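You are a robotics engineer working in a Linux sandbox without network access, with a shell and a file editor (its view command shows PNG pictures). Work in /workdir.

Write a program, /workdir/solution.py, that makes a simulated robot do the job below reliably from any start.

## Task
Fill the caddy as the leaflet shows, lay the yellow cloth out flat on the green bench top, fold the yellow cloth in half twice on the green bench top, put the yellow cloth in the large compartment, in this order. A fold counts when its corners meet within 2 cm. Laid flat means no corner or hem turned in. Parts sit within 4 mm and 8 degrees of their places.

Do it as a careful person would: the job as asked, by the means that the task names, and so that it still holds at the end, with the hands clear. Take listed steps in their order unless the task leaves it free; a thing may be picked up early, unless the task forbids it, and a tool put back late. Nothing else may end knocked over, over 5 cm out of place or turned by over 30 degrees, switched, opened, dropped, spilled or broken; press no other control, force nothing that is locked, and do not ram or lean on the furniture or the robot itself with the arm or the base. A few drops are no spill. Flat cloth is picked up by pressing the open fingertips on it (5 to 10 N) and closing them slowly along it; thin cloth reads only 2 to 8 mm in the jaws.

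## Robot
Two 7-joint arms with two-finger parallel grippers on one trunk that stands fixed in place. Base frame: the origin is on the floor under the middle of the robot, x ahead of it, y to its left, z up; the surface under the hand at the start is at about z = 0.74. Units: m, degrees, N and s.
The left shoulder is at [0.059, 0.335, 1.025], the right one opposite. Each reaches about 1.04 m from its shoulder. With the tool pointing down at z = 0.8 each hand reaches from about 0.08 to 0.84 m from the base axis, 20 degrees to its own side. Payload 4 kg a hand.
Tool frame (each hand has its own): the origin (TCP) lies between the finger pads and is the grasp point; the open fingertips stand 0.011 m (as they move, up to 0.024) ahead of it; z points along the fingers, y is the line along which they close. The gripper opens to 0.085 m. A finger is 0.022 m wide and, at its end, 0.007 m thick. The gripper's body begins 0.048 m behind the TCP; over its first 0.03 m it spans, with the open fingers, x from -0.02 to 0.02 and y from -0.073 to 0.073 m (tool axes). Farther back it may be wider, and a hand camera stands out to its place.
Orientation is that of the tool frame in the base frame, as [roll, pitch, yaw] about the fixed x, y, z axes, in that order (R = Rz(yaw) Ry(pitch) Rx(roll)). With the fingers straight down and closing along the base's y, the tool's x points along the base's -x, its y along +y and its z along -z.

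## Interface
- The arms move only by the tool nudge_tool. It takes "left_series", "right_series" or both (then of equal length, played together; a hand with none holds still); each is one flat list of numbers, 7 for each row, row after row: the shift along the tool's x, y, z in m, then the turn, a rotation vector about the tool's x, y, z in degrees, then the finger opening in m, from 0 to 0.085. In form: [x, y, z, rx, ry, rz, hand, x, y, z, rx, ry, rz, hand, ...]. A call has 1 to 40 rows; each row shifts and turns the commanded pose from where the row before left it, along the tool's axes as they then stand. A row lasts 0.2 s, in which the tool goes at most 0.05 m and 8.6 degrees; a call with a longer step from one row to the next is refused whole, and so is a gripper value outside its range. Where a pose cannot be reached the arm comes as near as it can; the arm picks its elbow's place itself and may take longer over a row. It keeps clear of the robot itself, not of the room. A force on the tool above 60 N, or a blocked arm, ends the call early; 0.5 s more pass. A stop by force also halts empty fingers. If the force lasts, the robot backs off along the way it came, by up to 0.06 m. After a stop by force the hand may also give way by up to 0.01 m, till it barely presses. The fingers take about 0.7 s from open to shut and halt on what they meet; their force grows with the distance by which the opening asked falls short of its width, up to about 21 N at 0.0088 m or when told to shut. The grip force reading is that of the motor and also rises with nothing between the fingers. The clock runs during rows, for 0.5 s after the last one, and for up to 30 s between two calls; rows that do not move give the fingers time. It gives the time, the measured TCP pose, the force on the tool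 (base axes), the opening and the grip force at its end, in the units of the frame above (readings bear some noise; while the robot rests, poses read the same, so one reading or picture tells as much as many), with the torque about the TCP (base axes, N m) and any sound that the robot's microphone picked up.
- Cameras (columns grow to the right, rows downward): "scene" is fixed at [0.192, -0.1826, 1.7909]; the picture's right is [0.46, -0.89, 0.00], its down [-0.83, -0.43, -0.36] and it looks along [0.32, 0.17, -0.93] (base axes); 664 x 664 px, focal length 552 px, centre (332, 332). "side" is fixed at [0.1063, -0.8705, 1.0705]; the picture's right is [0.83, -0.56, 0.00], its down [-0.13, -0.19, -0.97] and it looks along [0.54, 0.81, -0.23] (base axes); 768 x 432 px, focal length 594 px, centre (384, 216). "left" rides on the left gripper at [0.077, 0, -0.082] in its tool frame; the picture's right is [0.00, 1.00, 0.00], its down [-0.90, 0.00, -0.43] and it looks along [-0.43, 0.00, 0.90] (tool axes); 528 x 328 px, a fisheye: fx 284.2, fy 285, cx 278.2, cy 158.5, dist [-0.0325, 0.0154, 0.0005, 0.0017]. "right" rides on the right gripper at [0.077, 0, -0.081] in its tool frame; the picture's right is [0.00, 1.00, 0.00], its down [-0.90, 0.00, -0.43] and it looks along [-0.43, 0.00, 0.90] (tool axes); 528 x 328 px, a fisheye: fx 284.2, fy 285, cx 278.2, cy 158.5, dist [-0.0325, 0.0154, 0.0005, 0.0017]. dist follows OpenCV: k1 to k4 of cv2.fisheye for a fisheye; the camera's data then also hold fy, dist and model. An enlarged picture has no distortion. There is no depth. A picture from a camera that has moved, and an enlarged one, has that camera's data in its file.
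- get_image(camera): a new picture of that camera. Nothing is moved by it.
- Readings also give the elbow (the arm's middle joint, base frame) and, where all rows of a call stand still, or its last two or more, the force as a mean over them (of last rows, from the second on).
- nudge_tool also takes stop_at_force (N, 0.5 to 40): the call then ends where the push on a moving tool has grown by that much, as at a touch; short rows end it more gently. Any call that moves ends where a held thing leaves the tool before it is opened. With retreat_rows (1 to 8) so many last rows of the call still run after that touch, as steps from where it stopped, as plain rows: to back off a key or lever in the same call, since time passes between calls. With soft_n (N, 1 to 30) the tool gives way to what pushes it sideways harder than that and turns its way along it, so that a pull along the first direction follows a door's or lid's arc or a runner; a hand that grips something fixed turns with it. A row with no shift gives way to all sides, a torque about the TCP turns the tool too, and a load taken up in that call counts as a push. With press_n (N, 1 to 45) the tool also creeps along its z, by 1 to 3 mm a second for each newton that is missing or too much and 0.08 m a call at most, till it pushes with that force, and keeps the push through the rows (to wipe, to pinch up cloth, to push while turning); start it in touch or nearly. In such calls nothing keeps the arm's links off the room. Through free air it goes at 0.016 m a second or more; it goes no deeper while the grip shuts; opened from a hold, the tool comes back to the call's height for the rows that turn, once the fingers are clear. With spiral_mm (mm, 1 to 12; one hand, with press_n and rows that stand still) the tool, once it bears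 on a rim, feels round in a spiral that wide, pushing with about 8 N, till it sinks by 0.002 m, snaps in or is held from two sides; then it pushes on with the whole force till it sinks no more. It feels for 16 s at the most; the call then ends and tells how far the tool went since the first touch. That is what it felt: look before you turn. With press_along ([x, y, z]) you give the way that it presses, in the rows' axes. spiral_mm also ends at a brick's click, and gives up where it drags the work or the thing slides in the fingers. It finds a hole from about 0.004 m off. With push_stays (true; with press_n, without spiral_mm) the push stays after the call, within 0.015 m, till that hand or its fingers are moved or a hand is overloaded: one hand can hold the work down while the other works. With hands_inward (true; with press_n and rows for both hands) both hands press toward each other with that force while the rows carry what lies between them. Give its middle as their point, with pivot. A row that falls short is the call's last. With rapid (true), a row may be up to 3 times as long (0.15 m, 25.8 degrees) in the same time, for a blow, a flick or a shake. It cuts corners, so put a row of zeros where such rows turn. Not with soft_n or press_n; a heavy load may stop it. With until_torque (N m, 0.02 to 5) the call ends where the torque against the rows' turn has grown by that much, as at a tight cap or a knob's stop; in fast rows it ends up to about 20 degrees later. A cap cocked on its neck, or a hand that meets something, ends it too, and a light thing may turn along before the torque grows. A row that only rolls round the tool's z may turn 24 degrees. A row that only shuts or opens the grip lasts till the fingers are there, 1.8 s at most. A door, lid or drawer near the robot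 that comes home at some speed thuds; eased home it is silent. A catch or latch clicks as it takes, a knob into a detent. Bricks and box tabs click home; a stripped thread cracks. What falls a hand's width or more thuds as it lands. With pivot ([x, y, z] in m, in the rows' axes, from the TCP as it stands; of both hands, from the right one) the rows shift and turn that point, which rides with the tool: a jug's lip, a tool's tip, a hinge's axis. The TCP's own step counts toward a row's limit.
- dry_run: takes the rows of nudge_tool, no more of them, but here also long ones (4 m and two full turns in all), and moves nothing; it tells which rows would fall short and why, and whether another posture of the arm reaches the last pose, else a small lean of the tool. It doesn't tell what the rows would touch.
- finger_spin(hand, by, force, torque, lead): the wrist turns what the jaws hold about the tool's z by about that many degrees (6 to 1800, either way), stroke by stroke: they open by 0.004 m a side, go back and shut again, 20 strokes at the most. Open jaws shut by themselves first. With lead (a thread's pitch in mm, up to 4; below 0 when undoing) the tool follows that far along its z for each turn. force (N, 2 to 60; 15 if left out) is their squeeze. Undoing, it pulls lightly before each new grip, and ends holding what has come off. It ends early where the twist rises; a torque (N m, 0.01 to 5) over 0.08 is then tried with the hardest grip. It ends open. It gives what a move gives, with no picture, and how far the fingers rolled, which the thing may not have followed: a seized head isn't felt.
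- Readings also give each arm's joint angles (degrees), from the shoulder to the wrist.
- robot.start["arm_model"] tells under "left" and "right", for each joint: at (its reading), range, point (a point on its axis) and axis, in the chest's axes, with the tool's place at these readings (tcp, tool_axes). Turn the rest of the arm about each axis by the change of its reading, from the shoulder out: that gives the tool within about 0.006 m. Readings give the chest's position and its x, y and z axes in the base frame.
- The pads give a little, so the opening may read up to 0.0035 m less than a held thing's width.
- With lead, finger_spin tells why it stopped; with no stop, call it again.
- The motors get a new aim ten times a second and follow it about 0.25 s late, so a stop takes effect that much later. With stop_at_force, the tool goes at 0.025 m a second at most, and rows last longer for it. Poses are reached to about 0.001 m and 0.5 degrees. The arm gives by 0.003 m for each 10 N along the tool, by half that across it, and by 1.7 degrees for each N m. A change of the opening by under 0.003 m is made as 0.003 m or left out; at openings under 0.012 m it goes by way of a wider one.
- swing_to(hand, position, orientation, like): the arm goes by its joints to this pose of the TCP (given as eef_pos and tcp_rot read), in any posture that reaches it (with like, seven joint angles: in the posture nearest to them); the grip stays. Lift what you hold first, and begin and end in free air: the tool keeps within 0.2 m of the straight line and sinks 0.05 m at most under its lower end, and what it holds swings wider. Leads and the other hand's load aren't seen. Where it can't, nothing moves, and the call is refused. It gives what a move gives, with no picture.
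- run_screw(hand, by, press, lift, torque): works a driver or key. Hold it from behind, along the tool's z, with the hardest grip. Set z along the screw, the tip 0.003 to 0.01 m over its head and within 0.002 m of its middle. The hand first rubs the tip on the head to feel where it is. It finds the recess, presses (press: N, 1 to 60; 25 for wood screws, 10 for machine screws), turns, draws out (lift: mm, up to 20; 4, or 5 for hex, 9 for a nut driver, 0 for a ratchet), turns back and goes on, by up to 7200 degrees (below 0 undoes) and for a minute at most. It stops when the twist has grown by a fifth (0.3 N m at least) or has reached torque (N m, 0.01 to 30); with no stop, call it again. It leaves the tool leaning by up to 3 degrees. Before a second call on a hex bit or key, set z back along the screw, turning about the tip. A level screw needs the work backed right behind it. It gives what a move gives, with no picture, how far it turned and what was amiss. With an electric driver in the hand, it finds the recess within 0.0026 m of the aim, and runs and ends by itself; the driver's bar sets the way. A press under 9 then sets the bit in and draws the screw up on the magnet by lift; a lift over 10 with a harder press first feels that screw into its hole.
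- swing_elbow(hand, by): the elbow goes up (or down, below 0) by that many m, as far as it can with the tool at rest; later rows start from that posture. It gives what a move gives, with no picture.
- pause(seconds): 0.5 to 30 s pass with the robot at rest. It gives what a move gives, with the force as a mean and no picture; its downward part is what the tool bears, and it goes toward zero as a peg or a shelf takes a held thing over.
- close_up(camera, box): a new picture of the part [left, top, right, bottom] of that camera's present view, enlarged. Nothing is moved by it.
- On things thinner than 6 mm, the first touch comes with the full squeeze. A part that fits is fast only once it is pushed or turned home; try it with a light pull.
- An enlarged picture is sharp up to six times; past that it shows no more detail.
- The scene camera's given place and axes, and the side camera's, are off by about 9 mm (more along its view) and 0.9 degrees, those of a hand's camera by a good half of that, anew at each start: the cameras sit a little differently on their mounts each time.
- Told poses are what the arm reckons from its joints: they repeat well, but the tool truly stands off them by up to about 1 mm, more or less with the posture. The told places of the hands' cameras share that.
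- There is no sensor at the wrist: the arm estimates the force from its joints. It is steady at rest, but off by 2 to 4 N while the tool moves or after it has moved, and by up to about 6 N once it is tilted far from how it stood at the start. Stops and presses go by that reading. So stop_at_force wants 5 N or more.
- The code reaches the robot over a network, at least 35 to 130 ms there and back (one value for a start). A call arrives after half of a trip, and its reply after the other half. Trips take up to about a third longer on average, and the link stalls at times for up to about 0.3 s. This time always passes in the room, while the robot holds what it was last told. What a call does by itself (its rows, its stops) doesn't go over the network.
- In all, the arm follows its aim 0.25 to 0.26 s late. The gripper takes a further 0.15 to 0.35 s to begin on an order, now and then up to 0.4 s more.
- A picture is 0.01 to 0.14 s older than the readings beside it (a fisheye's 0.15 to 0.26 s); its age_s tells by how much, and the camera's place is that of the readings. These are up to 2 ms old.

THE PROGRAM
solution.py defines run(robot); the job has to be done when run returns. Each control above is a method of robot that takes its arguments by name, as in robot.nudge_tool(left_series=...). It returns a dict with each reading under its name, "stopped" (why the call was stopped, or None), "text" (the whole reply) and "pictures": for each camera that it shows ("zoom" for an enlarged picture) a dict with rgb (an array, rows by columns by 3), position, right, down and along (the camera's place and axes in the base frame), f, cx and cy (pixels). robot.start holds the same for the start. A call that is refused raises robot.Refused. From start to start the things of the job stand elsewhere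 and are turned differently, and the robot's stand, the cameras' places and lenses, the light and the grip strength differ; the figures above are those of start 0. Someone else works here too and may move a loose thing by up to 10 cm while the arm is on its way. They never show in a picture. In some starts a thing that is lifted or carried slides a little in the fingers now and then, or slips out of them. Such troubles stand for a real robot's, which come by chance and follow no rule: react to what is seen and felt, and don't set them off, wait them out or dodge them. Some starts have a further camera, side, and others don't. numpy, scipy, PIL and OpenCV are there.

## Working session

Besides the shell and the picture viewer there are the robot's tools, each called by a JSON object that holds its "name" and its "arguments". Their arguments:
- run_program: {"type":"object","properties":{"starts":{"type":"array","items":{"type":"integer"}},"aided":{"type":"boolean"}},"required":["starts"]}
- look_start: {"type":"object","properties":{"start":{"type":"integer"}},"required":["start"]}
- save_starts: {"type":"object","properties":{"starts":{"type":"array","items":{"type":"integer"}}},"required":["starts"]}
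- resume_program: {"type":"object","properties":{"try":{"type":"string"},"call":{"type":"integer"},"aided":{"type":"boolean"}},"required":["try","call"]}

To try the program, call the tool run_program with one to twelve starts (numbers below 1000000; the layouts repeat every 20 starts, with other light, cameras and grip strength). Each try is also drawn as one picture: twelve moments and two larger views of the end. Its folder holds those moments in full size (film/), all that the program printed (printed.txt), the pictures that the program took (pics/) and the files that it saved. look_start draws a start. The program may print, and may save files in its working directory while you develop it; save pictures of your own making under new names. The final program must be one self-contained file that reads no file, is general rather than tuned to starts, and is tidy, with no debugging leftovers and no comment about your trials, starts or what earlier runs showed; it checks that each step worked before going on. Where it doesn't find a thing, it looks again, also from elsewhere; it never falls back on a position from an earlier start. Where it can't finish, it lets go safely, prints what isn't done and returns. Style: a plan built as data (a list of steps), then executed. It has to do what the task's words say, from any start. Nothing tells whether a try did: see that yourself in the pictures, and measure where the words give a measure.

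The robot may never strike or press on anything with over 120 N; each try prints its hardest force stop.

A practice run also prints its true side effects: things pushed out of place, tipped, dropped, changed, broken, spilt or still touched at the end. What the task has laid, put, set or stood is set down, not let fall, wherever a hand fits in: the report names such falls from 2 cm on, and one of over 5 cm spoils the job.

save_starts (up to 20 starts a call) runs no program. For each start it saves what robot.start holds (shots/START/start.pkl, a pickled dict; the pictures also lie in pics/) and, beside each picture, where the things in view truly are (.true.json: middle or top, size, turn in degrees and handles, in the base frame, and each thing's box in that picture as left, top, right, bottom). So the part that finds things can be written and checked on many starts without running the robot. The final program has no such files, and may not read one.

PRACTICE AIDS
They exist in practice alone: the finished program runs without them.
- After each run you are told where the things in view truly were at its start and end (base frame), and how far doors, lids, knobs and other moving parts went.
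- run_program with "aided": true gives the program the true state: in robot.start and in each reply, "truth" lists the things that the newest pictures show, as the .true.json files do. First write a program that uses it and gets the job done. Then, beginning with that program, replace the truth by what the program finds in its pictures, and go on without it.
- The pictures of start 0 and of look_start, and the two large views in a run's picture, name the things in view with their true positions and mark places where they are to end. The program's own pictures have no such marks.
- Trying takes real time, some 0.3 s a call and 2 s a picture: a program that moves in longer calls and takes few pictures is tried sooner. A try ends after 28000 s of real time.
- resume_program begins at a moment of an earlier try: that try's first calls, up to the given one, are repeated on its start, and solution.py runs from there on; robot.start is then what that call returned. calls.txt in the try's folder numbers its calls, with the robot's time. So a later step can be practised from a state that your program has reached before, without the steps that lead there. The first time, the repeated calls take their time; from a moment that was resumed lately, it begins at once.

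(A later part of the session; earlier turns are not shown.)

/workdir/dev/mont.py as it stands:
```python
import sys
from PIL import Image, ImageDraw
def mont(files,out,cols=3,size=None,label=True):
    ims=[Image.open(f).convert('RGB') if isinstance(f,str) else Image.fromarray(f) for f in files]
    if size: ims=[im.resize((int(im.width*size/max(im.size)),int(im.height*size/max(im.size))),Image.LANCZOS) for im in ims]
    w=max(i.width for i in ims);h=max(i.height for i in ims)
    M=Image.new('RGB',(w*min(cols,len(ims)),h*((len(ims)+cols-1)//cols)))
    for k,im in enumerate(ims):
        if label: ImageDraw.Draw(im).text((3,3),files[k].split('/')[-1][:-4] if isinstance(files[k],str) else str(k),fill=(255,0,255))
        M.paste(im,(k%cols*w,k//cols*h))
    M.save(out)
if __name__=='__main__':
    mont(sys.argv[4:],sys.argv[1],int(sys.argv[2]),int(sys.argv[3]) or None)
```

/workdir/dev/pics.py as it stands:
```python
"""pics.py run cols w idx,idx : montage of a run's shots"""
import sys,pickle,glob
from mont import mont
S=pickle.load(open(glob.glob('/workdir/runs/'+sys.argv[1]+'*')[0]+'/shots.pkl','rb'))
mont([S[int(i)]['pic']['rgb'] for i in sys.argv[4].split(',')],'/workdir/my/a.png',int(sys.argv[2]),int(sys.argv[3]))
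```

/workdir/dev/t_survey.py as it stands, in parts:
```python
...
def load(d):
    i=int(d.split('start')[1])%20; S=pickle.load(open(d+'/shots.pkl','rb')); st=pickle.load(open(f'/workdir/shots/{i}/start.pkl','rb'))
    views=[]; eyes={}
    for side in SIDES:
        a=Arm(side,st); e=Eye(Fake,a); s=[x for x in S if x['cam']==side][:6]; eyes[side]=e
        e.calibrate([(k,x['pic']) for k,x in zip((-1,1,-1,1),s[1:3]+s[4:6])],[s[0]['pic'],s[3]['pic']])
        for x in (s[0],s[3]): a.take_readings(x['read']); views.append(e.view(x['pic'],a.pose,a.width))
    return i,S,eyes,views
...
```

```bash
cd /workdir; sed -n 330,620p dev/src/80_cloth.py; cat dev/src/90_plan.py
```

```text
    def spread(self):
        covers, self.layers, self.wiped = [], 0, []
        while self.rig.clock < PATIENCE:
            try:
                sheet = self.see()
                if sheet.lacks(WHOLE)[0].depth < TOLERANCE:
                    sheet = self.inspect()
                lacks = sheet.lacks(WHOLE)
                log('  lacks',[(round(l.depth*1000,1),'R'*int(l.ruffled),(t:=truth('cloth')) and [(round(1000*(0.2072-length(np.array(c[:2])-sheet.spot.xy))),round(1000*(c[2]-BENCH))) for c in t['own_corners'] if length(np.array(c[:2])-l.point)<0.05]) for l in lacks[:5]])
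                if sheet.cover > 0.8 and len(self.wiped) < 6 and self.wipe(list(filter(self.worth_wiping, lacks))[:3]):
                    continue
                if lacks[0].depth < TOLERANCE:
                    return
                covers.append(sheet.cover)
                stuck = len(covers) > 2 and max(covers[-2:]) < min(covers[-3] + 0.05, 0.75)
                if stuck or sheet.cover < 0.33 or not self.hang_out(sheet):
                    covers = []
                    self.toss(sheet)
            except Mishap as mishap:
                print(f"cloth: {mishap}")
                log('MISHAP',mishap)
                self.place.retire()
        raise Trouble("the cloth has not come right in the time allowed")

    # ---- folding

    def expect(self, layers, floor=BENCH, slack=0.0, blunt=0.0):
        """Looks at the cloth, which should lie neatly in so many layers, but for some slack and a bent corner."""
        sheet = self.sheet if self.sheet is not None else self.see(floor)
        least, most = NEAT[layers]
        lack = sheet.lacks(WHOLE / {1: (1, 1), 2: (1, 2), 4: (2, 2)}[layers])[0].depth
        fill = (area(sheet.line) + blunt ** 2) / sheet.size.prod()
        log('expect',layers,(sheet.size*1000).round(),'lack',round(lack*1000),'fill %.3f'%fill)
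        if max(*(least - sheet.size), *(sheet.size - most), lack - TOLERANCE - blunt, (0.93 - fill) * CLOTH_SIDE / 2) > slack:
            raise Spoilt("it does not lie as it should")
        self.layers = layers
        return sheet

    def fold_once(self):
        """Pinches the flat cloth up along its middle with both hands and lays it down doubled."""
        sheet, gap, options = self.expect(1), CLOTH_SIDE - 0.037, []
        spot, lacks = sheet.spot, sheet.lacks(WHOLE)
        for trail in (toward(spot.yaw + turn) for turn in (0, 90, 180, 270)):
            nips = [Nip.at_crease(spot.xy + side * gap / 2 * across(trail), trail) for side in (1, -1)]
            move = self.planner.move_home(nips, gap * 1.023, FIRST_FOLD, self.home)
            if move is not None:
                curled_below = self.last is not None and trail @ toward(self.last.lane.yaw) > -0.5
                short_below = max(lack.depth for lack in lacks if (lack.point - spot.xy) @ trail < 0)
                options.append((sum(abs(hold.pitch) for hold in move.holds) + abs(wrap(move.lane.yaw - bearing(trail))) / 10
                                + 10 * curled_below + 8000 * max(short_below - 0.006, 0) + self.dice.uniform(0, 5), move))
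        if not options:
            raise Spoilt("the hands cannot reach its middle")
        move = min(options, key=lambda option: option[0])[1]
        log('fold 1 along last trail',self.last and round(move.holds[0].nip.inward@toward(self.last.lane.yaw),1))
        self.perform(move)
        self.closed = -toward(self.last.lane.yaw)
        self.expect(2)

    def plan_slide(self, start, goal, size):
        """A Slide of the folded cloth from one Spot to another that keeps clear of things, or None."""
        rim = block(*(np.linspace(-0.5, 0.5, 5) * side for side in size), [0.0])
        for share in np.linspace(0.15, 1, 7):
            passing = Spot(start.xy + share * (goal.xy - start.xy), start.yaw + share * wrap(goal.yaw - start.yaw))
            if self.planner.room(passing.place(rim)).min() < 0.0:
                return None
        for turn in (0, 90):
            nip = Nip(start.xy, toward(start.yaw + turn), span=0.084, still=0.0, press=6)
            move = self.planner.move((nip,), 0.0, lambda _: [(0.0, FLAT, replace(goal, yaw=goal.yaw + turn))], Slide)
            if move is not None:
                return move
        return None

    def slide(self, move):
        """Presses the open fingertips on the folded cloth and slides it along."""
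        arm, nip = move.holds[0].arm, move.holds[0].nip
        turn = wrap(move.lane.yaw - bearing(nip.inward))
        log('slide',arm.side,move.holds[0].facing,move.holds[0].pitch,nip.point,move.lane.xy,round(turn))
        self.come_over(move.over_nips(0.06), nip.span)
        self.planner.confirm(move)
        self.run(move.over_nips(0.008), speed=0.1, still=1)
        count = min(int(max(length(move.lane.xy - nip.point) / 0.022, abs(turn) / 5)) + 3, 32)
        shares = [0.0] * 6 + [*eased(count), 1.0, 1.0]
        self.rig.bear_down(arm, [move.over_nips(0.008, share=share)[arm] for share in shares], nip.press)
        self.where = Spot(move.lane.xy, self.where.yaw + turn)
        self.closed = toward(bearing(self.closed) + turn)
        self.shake_off(move.over_nips(0.06, share=1.0))

    def plan_flip(self, strip):
        """The Flip for the doubled cloth at a Spot that points out over the bench's end, or None if it lies amiss."""
        end = self.bench.left_end()
        overhang = end.local(strip.place([CLOTH_SIDE / 2, 0.0]))[0]
        if -0.0025 < overhang - OVERHANG < 0.005 and abs(wrap(strip.yaw - end.yaw)) < 5:
            lane = replace(strip, xy=strip.place([-FLAP, self.hand * ASIDE]))
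            nip = Nip(lane.place([2 * FLAP, 0.0]), -toward(lane.yaw), span=0.06, wad=(0.0016, 0.006))
            return self.planner.at_end(Flip, nip, second_fold(self.hand), lane)
        return None

    def slide_to_end(self, strip):
        """Slides the doubled cloth to where its end juts a little over the bench's left end."""
        end = self.bench.left_end()
        goals = [replace(end, xy=end.place([OVERHANG + 0.001 - CLOTH_SIDE / 2, aside])) for aside in np.arange(-0.3, 0.3, 0.02)]
        goals = [goal for goal in goals if self.bench.inset(goal.xy) > CLOTH_SIDE / 4 + 0.015]
        for goal in sorted(goals, key=lambda goal: abs(goal.xy[0] - 0.43) + self.dice.uniform(0, 0.02))[:8]:
            move = self.plan_flip(goal) and self.plan_slide(strip, goal, (CLOTH_SIDE, CLOTH_SIDE / 2))
            if move is not None:
                return self.slide(move)
        raise Spoilt("no hand can slide it to the bench's end")

    def scoop(self, move):
        """Shuts the fingers on what juts over the bench's end, with one of them under it."""
        arm, span, height = move.holds[0].arm, move.holds[0].nip.span, move.lay.course[0][2]
        self.come_over(move.over_nips(0.07), span)
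        self.planner.confirm(move)
        if self.run(*move.approach(), speed=0.1, still=1) or self.run(move.scoop(0.0, height, span), speed=0.06, still=2):
            self.unhand(move)
            raise Mishap("the fingers did not get under it")
        openings = [span, span, *np.linspace(span, 0.0, int(span / 0.007) + 1), 0.0, 0.0, 0.0, 0.0]
        self.rig.play({arm: [(move.scoop(0.0, height, now)[arm], next_) for now, next_ in zip(openings, openings[2:])]})
        log('  scooped',arm.width)

    def unhand(self, move):
        """Takes the fingers off what juts over the bench's end."""
        self.rig.grip({move.holds[0].arm: 0.02}, 2)
        self.shake_off(move.over_nips(0.07), speed=0.1)

    def turn_over(self, move):
        """Takes hold of the jutting end and lays it on the other end."""
        log('flip',move.holds[0].facing,move.holds[0].pitch,move.lane.xy,round(move.lane.yaw))
        self.scoop(move)
        if not self.holding(move):
            self.unhand(move)
            raise Mishap("the fingers did not get hold of it")
        self.carry(move, [move.poses(stage) for stage in move.lay.course[1:]], speed=0.09, still=2)
        log('  laid',move.holds[0].arm.width,move.holds[0].arm.force)
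        self.release(move)

    def fold_again(self):
        """Folds the doubled cloth from one end; a pinch from above would get the upper layer only."""
        whole = max(self.expect(2, slack=0.012).size[0], CLOTH_SIDE + 0.003)
        for _ in range(4):
            sheet = self.expect(2, slack=0.012)
            self.bench.sight_end(self.views, sheet.spot.xy)
            yaw = self.bench.left_end().yaw + wrap(sheet.spot.yaw - self.bench.left_end().yaw, 180)
            strip = Spot(sheet.spot.xy + (whole - sheet.size[0]) / 2 * toward(yaw), yaw)
            log('  overhang',round(1000*self.bench.left_end().local(strip.place([CLOTH_SIDE / 2, 0.0]))[0],1),round(yaw,1),'true centre',(t:=truth('cloth')) and (1000*strip.local(t['own_corners'])).round().tolist())
            self.hand = np.sign(cross2(self.closed, toward(yaw)))
            move = self.plan_flip(strip)
            if move is not None:
                self.turn_over(move)
                self.closed = toward(yaw - 45 * self.hand)
                return
            self.slide_to_end(strip)
        raise Spoilt("it does not come to lie at the bench's end")

    def smooth_hems(self):
        """Strokes the end that was laid over from its middle to both sides, as the fingers have left a pleat there."""
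        lane = self.last.lane
        for side in (-self.hand, self.hand):
            edge = lane.place([0.022 - BITE, side * CLOTH_SIDE / 4 - self.hand * ASIDE])
            self.wipe([Lack(edge, toward(lane.yaw - 90 * side), 0.03, True)])
        self.expect(4)

    def quarter(self):
        """The twice folded cloth's Spot, which points from its closed corner to its open one, and the former's tip."""
        sheet = self.expect(4, slack=0.006, blunt=0.06)
        inward = min((toward(sheet.spot.yaw + turn) for turn in (45, 135, 225, 315)), key=lambda way: way @ self.closed)
        self.closed = -inward
        tip = sheet.spot.place(np.sign(sheet.spot.local(sheet.spot.xy - inward)) * sheet.size / 2)
        return Spot(sheet.spot.xy, bearing(inward)), tip

    def plan_shift(self, start, goal):
        """The Slide of the twice folded cloth between two Spots that point along its diagonal, or None."""
        return self.plan_slide(replace(start, yaw=start.yaw + 45), replace(goal, yaw=goal.yaw + 45), WHOLE / 2)

    def jut_out(self, start, jut, kind, span):
        """Slides the corner that a Spot points to over the bench's end; returns the Move of a kind for it, or None."""
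        end = self.bench.left_end()
        goals = [replace(end, xy=end.place([jut - HALF_DIAGONAL, aside])) for aside in np.arange(-0.3, 0.3, 0.02)]
        goals = [goal for goal in goals if self.bench.inset(goal.place([-0.07, 0.0])) > HALF_DIAGONAL + 0.005]
        for roll, goal in itertools.product((55, 48, 40), sorted(goals, key=lambda goal: length(goal.xy - start.xy))[:8]):
            nip = Nip(goal.place([HALF_DIAGONAL - jut - 0.009, 0.0]), -toward(goal.yaw), span=span, press=6)
            move = self.planner.at_end(kind, nip, replace(FLAT, course=((0, 0, 0, 0, roll),)), goal)
            slide = move and self.plan_shift(start, goal)
            if slide is not None:
                self.slide(slide)
                return move
        return None

    def turn_up_corner(self):
        """Turns the closed corner up, so that a pinch from above will get all its layers."""
        spot, tip = self.quarter()
        move = self.jut_out(Spot(tip + HALF_DIAGONAL * toward(spot.yaw), spot.yaw + 180), 0.027, Curl, WIDE_OPEN)
        if move is not None:
            arm, stages = move.holds[0].arm, move.stages()
            log('curl',move.roll,move.holds[0].facing,move.holds[0].pitch,move.lane.xy)
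            self.come_over(move.over_nips(0.06), WIDE_OPEN)
            self.planner.confirm(move)
            self.run(move.over_nips(0.0), speed=0.06, still=1)
            log('  pinned',arm.force)
            rows = [(move.leaning(*now)[arm], next_[1]) for now, next_ in zip(stages, stages[2:])]
            self.rig.play({arm: rows[:27]})
            log('  curled',arm.width,arm.force); self.rig.robot.get_image(camera='left')
            self.rig.play({arm: rows[27:]})
            self.shake_off(move.keys()[-1], speed=0.1)

    def smooth_corners(self):
        """Bends the four open corners down over the bench's end, so that they lie close."""
        move = self.jut_out(self.quarter()[0], 0.04, Bend, 0.037)
        if move is not None:
            arm, span = move.holds[0].arm, move.holds[0].nip.span
            log('bend',move.roll,move.holds[0].facing,move.holds[0].pitch,move.lane.xy)
            self.come_over(move.over_nips(0.06), 0.0)
            self.planner.confirm(move)
            self.stroke(move.holds, np.linspace(0.0, span, 6))
            rest = arm.aim.pos - move.leaning(0, span)[arm].pos
            self.rig.play({arm: [(move.leaning(share * move.roll, span)[arm].shifted(rest), span) for share in (*eased(10), 1, 1)]})
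            log('  bowed',arm.force,arm.width)
            for poses in move.keys()[2:]:
                self.shake_off(poses, speed=0.12)

    # ---- stowing

    def towing_lanes(self, start):
        """Lanes along the large compartment's diagonals to which the cloth can be towed from a point: (cost, Lay, lane)."""
        caddy, lanes = self.bench.caddy, []
        middle = caddy.place(COMPARTMENT[0])
        for turn, skew in itertools.product((45, 135, 225, 315), (0, 7, -7, 14, -14)):
            yaw = caddy.yaw + turn + skew + VEER * self.hand
            lane = Spot(middle - 0.08 * toward(yaw - VEER * self.hand), yaw)
            head = lane.place(STOW.course[0][:2])
            path = np.vstack([np.linspace(start, head, 10), np.linspace(head, middle, 5)])
            room = min(self.bench.leaflet.gap(path).min() - 0.04, self.bench.inset(path).min())
            bend = abs(wrap(bearing(start - head) - yaw))
            if room > 0.02 and bend < 100:
                cost = bend / 200 + abs(skew) / 80 + 6 * max(0.1 - room, 0)
                lanes += [(cost, STOW, lane), (cost + 0.25, FAR_STOW, lane)]
        return lanes

    def plan_tow(self, tip, inward):
        """The Tow that takes the folded cloth by its closed corner into the large compartment, or None."""
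        depth, roll = TOWING_NIPS[len(self.misses) % len(TOWING_NIPS)]
        nip = Nip(tip + depth * inward, inward, 8 * self.hand, span=depth + 0.011, wad=(0.0025, 0.014), roll=roll, press=9)
        return self.planner.move((nip,), 0.0, lambda _: self.towing_lanes(nip.point), Tow)

    def slide_to_caddy(self):
        """Slides the folded cloth to a clear place near the caddy and turns it with its closed corner ahead."""
        start, _ = self.quarter()
        grid = block(np.arange(0.25, 0.75, 0.025), np.arange(-0.35, 0.45, 0.025), [0.0])[:, :2]
        room = np.minimum(self.planner.room(grid), self.bench.inset(grid) + 0.02)
        berths = []
        for point, clear in zip(grid[room > 0.13], room[room > 0.13]):
            for cost, _, lane in sorted(self.towing_lanes(point), key=lambda lane: lane[0])[:1]:
                way = point - lane.place(STOW.course[0][:2])
                berths.append((cost + abs(length(way) - 0.17) + 3 * max(0.16 - clear, 0), Spot(point, bearing(way))))
        berths = [berth for _, berth in sorted(berths, key=lambda berth: berth[0])]
        for berth in berths[:30:3] + berths[30::12]:
            move = self.plan_tow(berth.place([-HALF_DIAGONAL, 0.0]), toward(berth.yaw)) and self.plan_shift(start, berth)
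            if move is not None:
                return self.slide(move)
        raise Spoilt("no hand can slide it toward the caddy")

    def stow(self):
        """Takes the folded cloth by its closed corner and tows it over the wall into the large compartment."""
        self.place.sight_caddy()
        self.sheet = None
        spot, tip = self.quarter()
        move = self.plan_tow(tip, toward(spot.yaw))
        if move is None:
            self.slide_to_caddy()
            raise Mishap("it lay out of reach")
        self.perform(move)

    def tuck_in(self):
        """Makes sure that the cloth lies folded in the large compartment, and slides it off the walls."""
        spot, caddy = self.expect(4, CADDY_FLOOR, 0.025, 0.02).spot, self.bench.caddy
        room = self.bench.compartment_room(self.outline(self.views, CADDY_TOP, 0.2, 0.002).line).min()
        log('  room',round(room*1000))
        if room > -0.002:
            self.expect(4, CADDY_FLOOR, 0.008, 0.02)
            return
        for turn in (0, 90):
            nip = Nip(spot.xy, toward(spot.yaw + turn), span=0.07, still=0.0, floor=CADDY_FLOOR - BENCH, press=5)
            lane = Spot(caddy.place(COMPARTMENT[0]), spot.yaw + turn + wrap(caddy.yaw - spot.yaw, 90))
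            move = self.planner.move((nip,), 0.0, lambda _: [(0.0, FLAT, lane)], Slide)
            if move is not None:
                self.sheet = None
                self.slide(move)
                raise Mishap("it lay against a wall")
        raise Spoilt("it does not lie within the compartment")
# ---------------------------------------------------------------- the plan

class Job:
    """The robot at its bench, with the helpers that the steps of the plan call on."""

    def __init__(self, robot):
        self.place = Workplace(robot)

    @cached_property
    def filler(self):
        return Filler(self.place)

    @cached_property
    def folder(self):
        return Folder(self.place)


@dataclass(frozen=True)
class Step:
    name: str
    act: Callable
    goes: int = 1           # how often it is tried in a row


LAY_FLAT = Step("lay the cloth out flat", lambda job: job.folder.spread())
PLAN = [
    Step("look over the bench", lambda job: job.place.get_ready(), goes=2),
    *(Step(f"put the {part.name} in its place", lambda job, part=part: job.filler.fit(part)) for part in PARTS),
    LAY_FLAT,
    Step("fold the cloth in half", lambda job: job.folder.fold_once(), goes=6),
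    Step("fold the cloth in half again", lambda job: job.folder.fold_again(), goes=4),
    Step("smooth the cloth's hems", lambda job: job.folder.smooth_hems(), goes=2),
    Step("turn the cloth's closed corner up", lambda job: job.folder.turn_up_corner(), goes=3),
    Step("smooth the cloth's corners down", lambda job: job.folder.smooth_corners(), goes=3),
    Step("slide the cloth toward the caddy", lambda job: job.folder.slide_to_caddy(), goes=4),
    Step("put the cloth in the large compartment", lambda job: job.folder.stow(), goes=6),
    Step("see that it lies within the walls", lambda job: job.folder.tuck_in(), goes=4),
    Step("take the hands clear", lambda job: job.place.retire()),
]


def carry_out(job, step):
    """Tries a step so many times; cloth that cannot be brought on from how it lies is laid out anew."""
    for _ in range(step.goes):
        try:
            return step.act(job)
        except Mishap as mishap:
            print(f"{step.name}: {mishap}")
            log('MISHAP',step.name,mishap)
            job.place.retire()
    raise (Spoilt if PLAN.index(step) > PLAN.index(LAY_FLAT) else Trouble)("it went amiss time and again")


def run(robot):
    robot=Spy(robot)
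    job, index = Job(robot), 0
    try:
        while index < len(PLAN):
            try:
                log('STEP',PLAN[index].name,robot.n)
                carry_out(job, PLAN[index])
                index += 1
            except Spoilt as reason:
                print(f"{PLAN[index].name}: {reason}")
                log('SPOILT',reason)
                index = PLAN.index(LAY_FLAT)
        log('DONE')
    except (Trouble, robot.Refused) as trouble:
        log('TROUBLE',trouble)
        print(f"Stopped: {trouble}. Not done: " + "; ".join(step.name for step in PLAN[index:]))
        job.place.retire()
    except Exception:
        import traceback; log(traceback.format_exc())
    finally: save_shots()
```

```bash
cd /workdir/dev; python3 -c "
import pickle
S=pickle.load(open('/workdir/runs/158_start154/shots.pkl','rb'))
for i,s in enumerate(S): print(i,{k:v for k,v in s.items() if k not in('pic','truth')} , s['pic']['rgb'].shape)
" | cut -c1-160; python3 pics.py 158 4 480 3,6,7,9,13,14,15,16,17,18,19,20
```

```text
0 {'n': 3, 'cam': 'left', 'read': {'stopped': None, 'clock': 795.4, 'left_eef_pos': [0.6348, 0.0982, 1.1015], 'left_tcp_rot': [179.9, -15.0, -0.1], 'left_contac
1 {'n': 4, 'cam': 'left', 'read': {'stopped': None, 'clock': 795.4, 'left_eef_pos': [0.6348, 0.0982, 1.1015], 'left_tcp_rot': [179.9, -15.0, -0.1], 'left_contac
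2 {'n': 6, 'cam': 'left', 'read': {'stopped': None, 'clock': 799.6, 'left_eef_pos': [0.665, 0.0994, 0.8114], 'left_tcp_rot': [179.7, 0.2, -0.2], 'left_contact_f
3 {'n': 13, 'cam': 'left', 'read': {'stopped': None, 'clock': 827.1, 'left_eef_pos': [0.6096, 0.636, 0.7707], 'left_tcp_rot': [-163.6, -19.4, -5.6], 'left_conta
4 {'n': 16, 'cam': 'scene', 'read': {'stopped': None, 'clock': 831.8, 'left_eef_pos': [0.6088, 0.6648, 0.8323], 'left_tcp_rot': [-179.7, -19.8, -0.2], 'left_con
5 {'n': 18, 'cam': 'left', 'read': {'stopped': None, 'clock': 835.2, 'left_eef_pos': [0.5933, 0.595, 1.0977], 'left_tcp_rot': [-180.0, -14.5, -45.3], 'left_cont
6 {'n': 19, 'cam': 'left', 'read': {'stopped': None, 'clock': 835.2, 'left_eef_pos': [0.5933, 0.595, 1.0977], 'left_tcp_rot': [-180.0, -14.5, -45.3], 'left_cont
7 {'n': 21, 'cam': 'left', 'read': {'stopped': None, 'clock': 842.5, 'left_eef_pos': [0.6154, 0.5661, 0.807], 'left_tcp_rot': [-179.5, 0.0, 45.0], 'left_contact
8 {'n': 32, 'cam': 'left', 'read': {'stopped': None, 'clock': 874.7, 'left_eef_pos': [0.5814, 0.5419, 1.0935], 'left_tcp_rot': [179.7, 0.3, -44.8], 'left_contac
9 {'n': 33, 'cam': 'left', 'read': {'stopped': None, 'clock': 874.7, 'left_eef_pos': [0.5814, 0.5419, 1.0935], 'left_tcp_rot': [179.7, 0.3, -44.8], 'left_contac
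10 {'n': 35, 'cam': 'left', 'read': {'stopped': None, 'clock': 881.1, 'left_eef_pos': [0.5323, 0.6014, 0.8079], 'left_tcp_rot': [-179.8, 0.1, 45.1], 'left_conta
11 {'n': 40, 'cam': 'scene', 'read': {'stopped': None, 'clock': 892.8, 'left_eef_pos': [0.4754, 0.0755, 0.8114], 'left_tcp_rot': [-179.9, 0.1, 51.6], 'left_cont
12 {'n': 43, 'cam': 'right', 'read': {'stopped': None, 'clock': 902.2, 'left_eef_pos': [0.3328, 0.6221, 1.0196], 'left_tcp_rot': [180.0, 0.1, -70.0], 'left_cont
13 {'n': 46, 'cam': 'left', 'read': {'stopped': None, 'clock': 910.4, 'left_eef_pos': [0.4371, 0.0271, 1.0973], 'left_tcp_rot': [-179.9, 0.1, -128.5], 'left_con
14 {'n': 47, 'cam': 'left', 'read': {'stopped': None, 'clock': 910.4, 'left_eef_pos': [0.4371, 0.0271, 1.0973], 'left_tcp_rot': [-179.9, 0.1, -128.5], 'left_con
15 {'n': 50, 'cam': 'right', 'read': {'stopped': None, 'clock': 920.6, 'left_eef_pos': [0.3328, 0.6227, 1.0198], 'left_tcp_rot': [179.8, -0.2, -70.2], 'left_con
16 {'n': 51, 'cam': 'right', 'read': {'stopped': None, 'clock': 920.6, 'left_eef_pos': [0.3328, 0.6227, 1.0198], 'left_tcp_rot': [179.8, -0.2, -70.2], 'left_con
17 {'n': 56, 'cam': 'right', 'read': {'stopped': None, 'clock': 930.0, 'left_eef_pos': [0.3328, 0.6227, 1.0198], 'left_tcp_rot': [179.8, -0.2, -70.2], 'left_con
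18 {'n': 62, 'cam': 'scene', 'read': {'stopped': None, 'clock': 942.6, 'left_eef_pos': [0.3327, 0.6227, 1.0198], 'left_tcp_rot': [179.8, -0.2, -70.2], 'left_con
19 {'n': 64, 'cam': 'right', 'read': {'stopped': None, 'clock': 947.8, 'left_eef_pos': [0.3327, 0.6227, 1.0198], 'left_tcp_rot': [179.8, -0.2, -70.2], 'left_con
20 {'n': 65, 'cam': 'right', 'read': {'stopped': None, 'clock': 947.8, 'left_eef_pos': [0.3327, 0.6227, 1.0198], 'left_tcp_rot': [179.8, -0.2, -70.2], 'left_con
```

View /workdir/my/a.png

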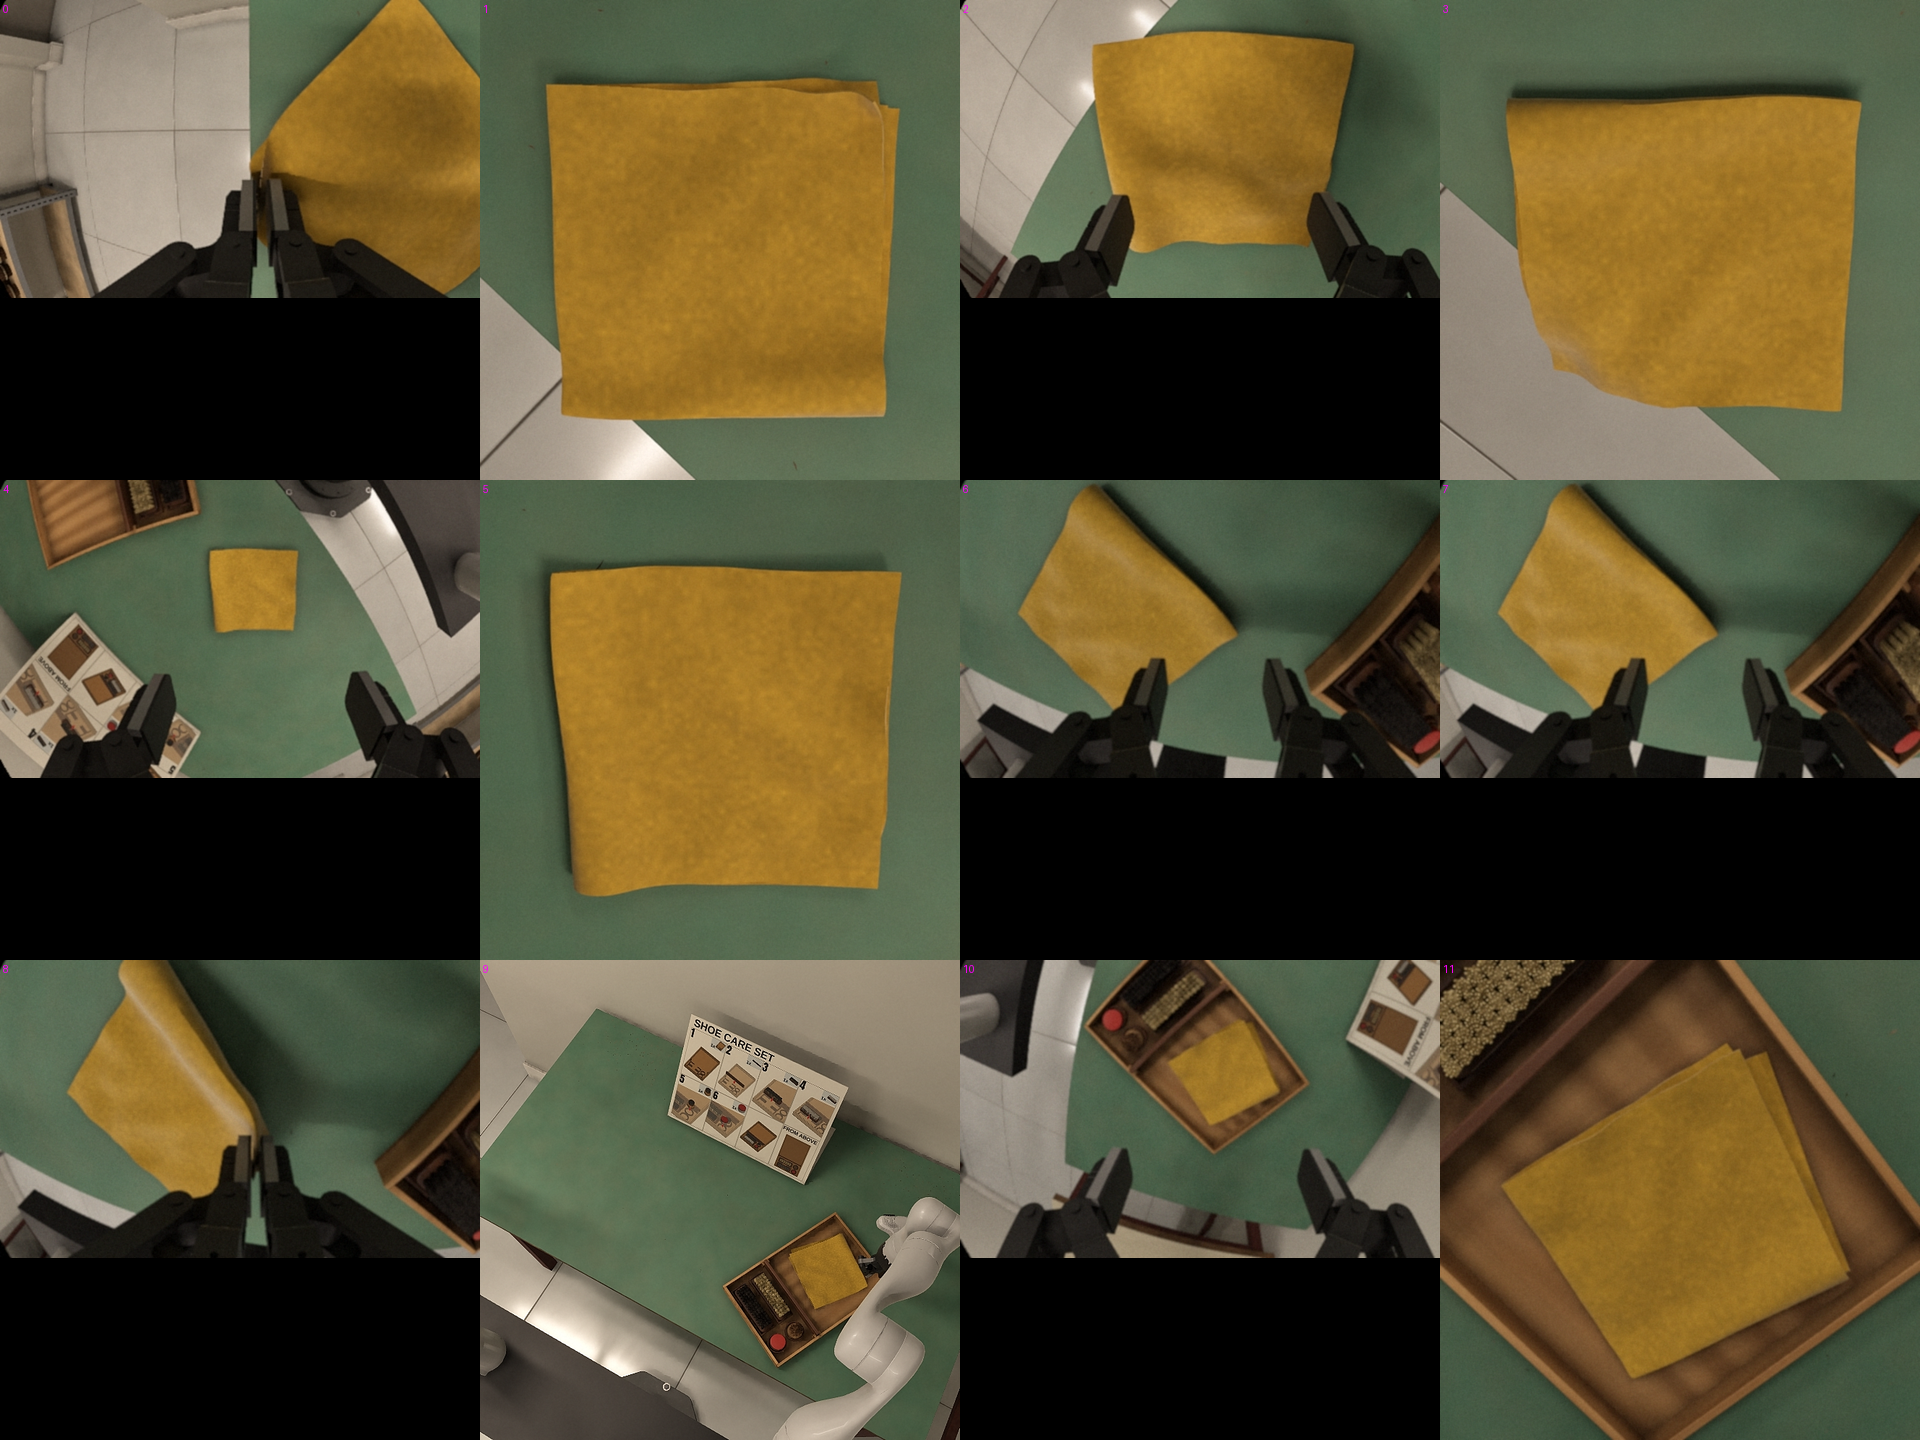

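```bash
cd /workdir/dev; cat q4.py; cat gaps.py; cat dbg.py
```

```text
import pickle,glob,numpy as np,sys
from lib import *
rows=[]
for d in sorted(sum((glob.glob('/workdir/runs/'+a) for a in sys.argv[1:]),[])):
    try: S,M=pickle.load(open(d+'/sheets.pkl','rb'))
    except Exception: continue
    for i,s in enumerate(S):
        t=s['truth']
        if not t: continue
        c=np.array(t['own_corners']); sp,size=bounding(s['line'])
        if not (0.135<size.min() and size.max()<0.185): continue
        xy=max(length((p-r)[:2]) for p in c for r in c); d3=max(length(p-r) for p in c for r in c)
        if xy>0.07 or c[:,2].min()<0.738: continue
        fill=area(s['line'])/size.prod()
        rows.append((xy,d[14:],i,'caddy' if c[:,2].min()>0.7455 else 'bench',(size*1000).round(),round(fill,3),round(d3*1000)))
for r in sorted(rows,key=lambda r:r[0]): print(round(r[0]*1000),*r[1:])
import pickle,sys,glob,re,numpy as np
from lib import *
for d in sorted(sum((glob.glob('/workdir/runs/'+a) for a in sys.argv[1:]),[])):
    try: S,M=pickle.load(open(d+'/sheets.pkl','rb'))
    except Exception: continue
    step=None; L=open(d+'/log.txt').read().splitlines(); out=[]
    for l in L:
        m=re.search(r'STEP (.*) \d+$',l)
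        if m: step=m[1]
        m=re.search(r'SEE (\d+)',l)
        if 'SPOILT' in l: out.append('SPOILT\n   ')
        if m and not step.startswith('lay') and S[int(m[1])]['truth']:
            s=S[int(m[1])]; c=np.array(s['truth']['own_corners']); z=np.int32(np.round(1000*(c[:,2]-.74)))
            D=length(c[:,None]-c)*1000; X=length(c[:,None,:2]-c[:,:2])*1000
            if D.max()<90: out.append('#%s/%d Q xy%d 3d%d z%s |'%(m[1],s['n'],X.max(),D.max(),z.tolist()))
            elif np.sort(D,1)[:,1].max()<70: out.append('#%s/%d H xy%d 3d%d z%s |'%(m[1],s['n'],np.sort(X,1)[:,1].max(),np.sort(D,1)[:,1].max(),z.tolist()))
    print(d[14:],*out)


# ---- development helpers
import pickle, time
np.set_printoptions(precision=4, suppress=True, linewidth=220)
SHOTS = []
LOG = open('log.txt', 'w')
def log(*a):
    print('[%.0f]' % LAST.get('clock', 0), *a, file=LOG, flush=True)
LAST = {}
CAP = 1500
class Spy:
    def __init__(s, robot):
        s.robot = robot; s.start = robot.start; s.Refused = robot.Refused; s.n = 0; s.verbose = False
        LAST.update(robot.start)
    def __getattr__(s, name):
        def f(**kw):
            r = getattr(s.robot, name)(**kw); s.n += 1
            LAST.update(r)
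            if LAST['clock']>CAP: raise RuntimeError('time cap')
            if name in ('get_image', 'close_up'):
                SHOTS.append(dict(n=s.n, cam=kw['camera'], pic=list(r['pictures'].values())[0], truth=r.get('truth'),
                                  read={k: v for k, v in LAST.items() if k not in ('pictures', 'text', 'truth', 'arm_model')}))
            if r.get('stopped') or any('sound' in k or 'heard' in k for k in r):
                if s.verbose or 'changed by as much' not in str(r.get('stopped')):
                    log('  !', s.n, name, str(r.get('stopped'))[:150], {k: v for k, v in r.items() if 'sound' in k or 'heard' in k})
            return r
        return f
def truth(name):
    for t in LAST.get('truth') or []:
        if name in t['name']: return t
def show(arm, tag=''):
    log(tag, arm.side, 'pos', arm.pose.pos, 'h %.1f' % arm.pose.heading, 'err', ((arm.pose.pos - arm.aim.pos) * 1000).round(1), 'F', arm.force, 'w', arm.width, 'q', np.degrees(arm.joints).round())
def save_shots():
    pickle.dump(SHOTS, open('shots.pkl', 'wb'))
NAMES={'divider':'divider','cream brush':'cream shoe brush','black brush':'black shoe brush','dauber':'round dauber','red tin':'red wax tin'}
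def tr(p): return truth(NAMES[p.name])
def off(p,s):
    t=tr(p)
    return t and ((s.local(t['centre'])*1000).round(1).tolist(),0 if p.round else round(float(wrap(s.yaw-t['yaw'],180)),1))
def offc(s):
    t=truth('wooden caddy')
    return t and ((s.local(t['centre'])*1000).round(1).tolist(),round(float(wrap(s.yaw-t['yaw'])),2))
def inhand(g):
    t=tr(g.part)
    return t and (((np.array(t['centre'])-g.arm.pose.pos)@g.arm.pose.axes-g.solid(np.array([0,0,g.part.size[2]/2])))*1000).round(1).tolist()+[t.get('tilt')]
def cloth(robot,tag,cam='scene'):
    if cam: robot.get_image(camera=cam)
    t=truth('cloth')
    if t is None: log(tag,'not seen'); return None
    c=np.array(t['own_corners']); d=[int(round(1000*length(c[i]-c[j]))) for i,j in ((0,1),(1,2),(2,3),(3,0),(0,2),(1,3))]
    log(tag,t['own_corners'],'open',t['lies_open'],'top',t['top_z'],'d',d)
    return c
def overhead(rig,arm,c,d=0.36,box=MIDDLE_BOX):
    for h in (20,60,100,0,140):
      for pitch in (0,10,20):
        p=viewing_pose(at_height(c,0.74),d,arm.sign*h,pitch)
        if arm.posture(p) is not None:
            rig.travel(arm,p,0.86,still=3,opening=0.085); rig.robot.close_up(camera=arm.side,box=list(box)); return
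def variant():
    try:
        n=int(open('/workdir/dev/counter').read())
        try: open('/workdir/dev/counter','w').write(str(n+1))
        except Exception as e: log('no write',e)
        return n
    except Exception as e: log('no read',e); return 0
MOVES=[]; SHEETS=[]; CHANGES=[]
def note(f,s):
    t=truth('cloth'); c=np.array(t['own_corners']) if t else np.zeros((4,3))
    log('SEE',len(SHEETS),'cover %.2f size %s lacks %s'%(s.cover,(s.size*1000).round(),[int(1000*l.depth) for l in s.lacks((CLOTH_SIDE,CLOTH_SIDE))[:4]]),'UNSEEN'*(len(s.unseen)>0),'| open',t and t['lies_open'],'top',t and t['top_z'],'d',*[int(round(1000*length(c[i]-c[j]))) for i,j in ((0,1),(1,2),(2,3),(3,0),(0,2),(1,3))])
    SHEETS.append(dict(n=len(SHOTS),call=f.rig.robot.n,line=s.line,corner=s.chart.corner,cell=s.chart.cell,tint=np.float16(s.chart.tint),seen=s.chart.seen,truth=t,corners=[(k.tip,k.inward,k.trust) for k in s.corners]))
def save_shots():
    pickle.dump(SHOTS, open('shots.pkl', 'wb')); pickle.dump((SHEETS,MOVES),open('sheets.pkl','wb')); pickle.dump(CHANGES,open('changes.pkl','wb'))
def prep(robot,key):
    """Workplace for a resumed run, cached under key"""
    import os
    f='/workdir/dev/cache/place_%s.pkl'%key; place=Workplace(robot)
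    if os.path.exists(f):
        eyes,state=pickle.load(open(f,'rb'))
        for arm,eye in place.eyes.items(): eye.mount,eye.green=eyes[arm.side]
        def patch(d):
            p=Patch.__new__(Patch); p.chart=Chart.__new__(Chart); p.chart.__dict__.update(d[0]); p.gaps=d[1]; return p
        b=place.bench=Bench.__new__(Bench); b.size,b.reach=state['size'],state['reach']; b.top=Spot(*state['top']); b.caddy=Spot(*state['caddy'])
        b.leaflet,b.cloth=patch(state['leaflet']),patch(state['cloth']); b.spots={}; b.seated=list(PARTS)
        for arm in place.arms: arm.room=b.hand_room
    else:
        place.get_ready(); b=place.bench; b.spots={}
        pickle.dump(({a.side:(e.mount,e.green) for a,e in place.eyes.items()},dict(size=b.size,reach=b.reach,top=(b.top.xy,b.top.yaw),caddy=(b.caddy.xy,b.caddy.yaw),leaflet=(b.leaflet.chart.__dict__,b.leaflet.gaps),cloth=(b.cloth.chart.__dict__,b.cloth.gaps))),open(f,'wb'))
    return place
def zs(robot,tag,cam='scene'):
    if cam: robot.get_image(camera=cam)
    t=truth('cloth'); c=np.array(t['own_corners'])
    log(tag,'z',[int(round((v[2]-BENCH)*1000)) for v in c],'d',*[int(round(1000*length(c[i]-c[j]))) for i,j in ((0,1),(1,2),(2,3),(3,0),(0,2),(1,3))],'open',t['lies_open'],'top',t['top_z'],'call',robot.n)
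    return c
def exp(f):
    def run(robot):
        robot=Spy(robot)
        try: f(robot)
        except Exception:
            import traceback; log(traceback.format_exc())
        finally: save_shots()
    return run
def watch(place,arm,target,heading,dist=0.3,pitches=(62,55,48,40)):
    for pitch in pitches:
        for turn in (0,10,-10,20,-20,35,-35,50,-50):
            p=viewing_pose(np.array(target),dist,heading+turn,pitch)
            if arm.posture(p) is not None and p.pos[2]>BENCH+0.04 and any(map(arm.can_run,arm.routes(p,CRUISE))):
                place.reach(arm,p,opening=0.085,still=2); log('watch',pitch,turn); return
    log('no watch')
def peek(place,arm,p,r=0.1):
    v=View({**CAMERA_AXES,'position':CAMERA_PLACE,'rgb':np.zeros((328,528,3)),'f':284,'cx':278,'cy':158,'model':'fisheye','dist':[-0.0325,0.0154,0.0005,0.0017]})
    q=(np.array(p)-arm.pose.pos)@arm.pose.axes; u=v.project(q); k=r*284/length(q-CAMERA_PLACE)
    place.rig.robot.close_up(camera=arm.side,box=[float(x) for x in np.clip((u[0]-k,u[1]-k*0.7,u[0]+k,u[1]+k*0.7),0,(528,328,528,328))])
```

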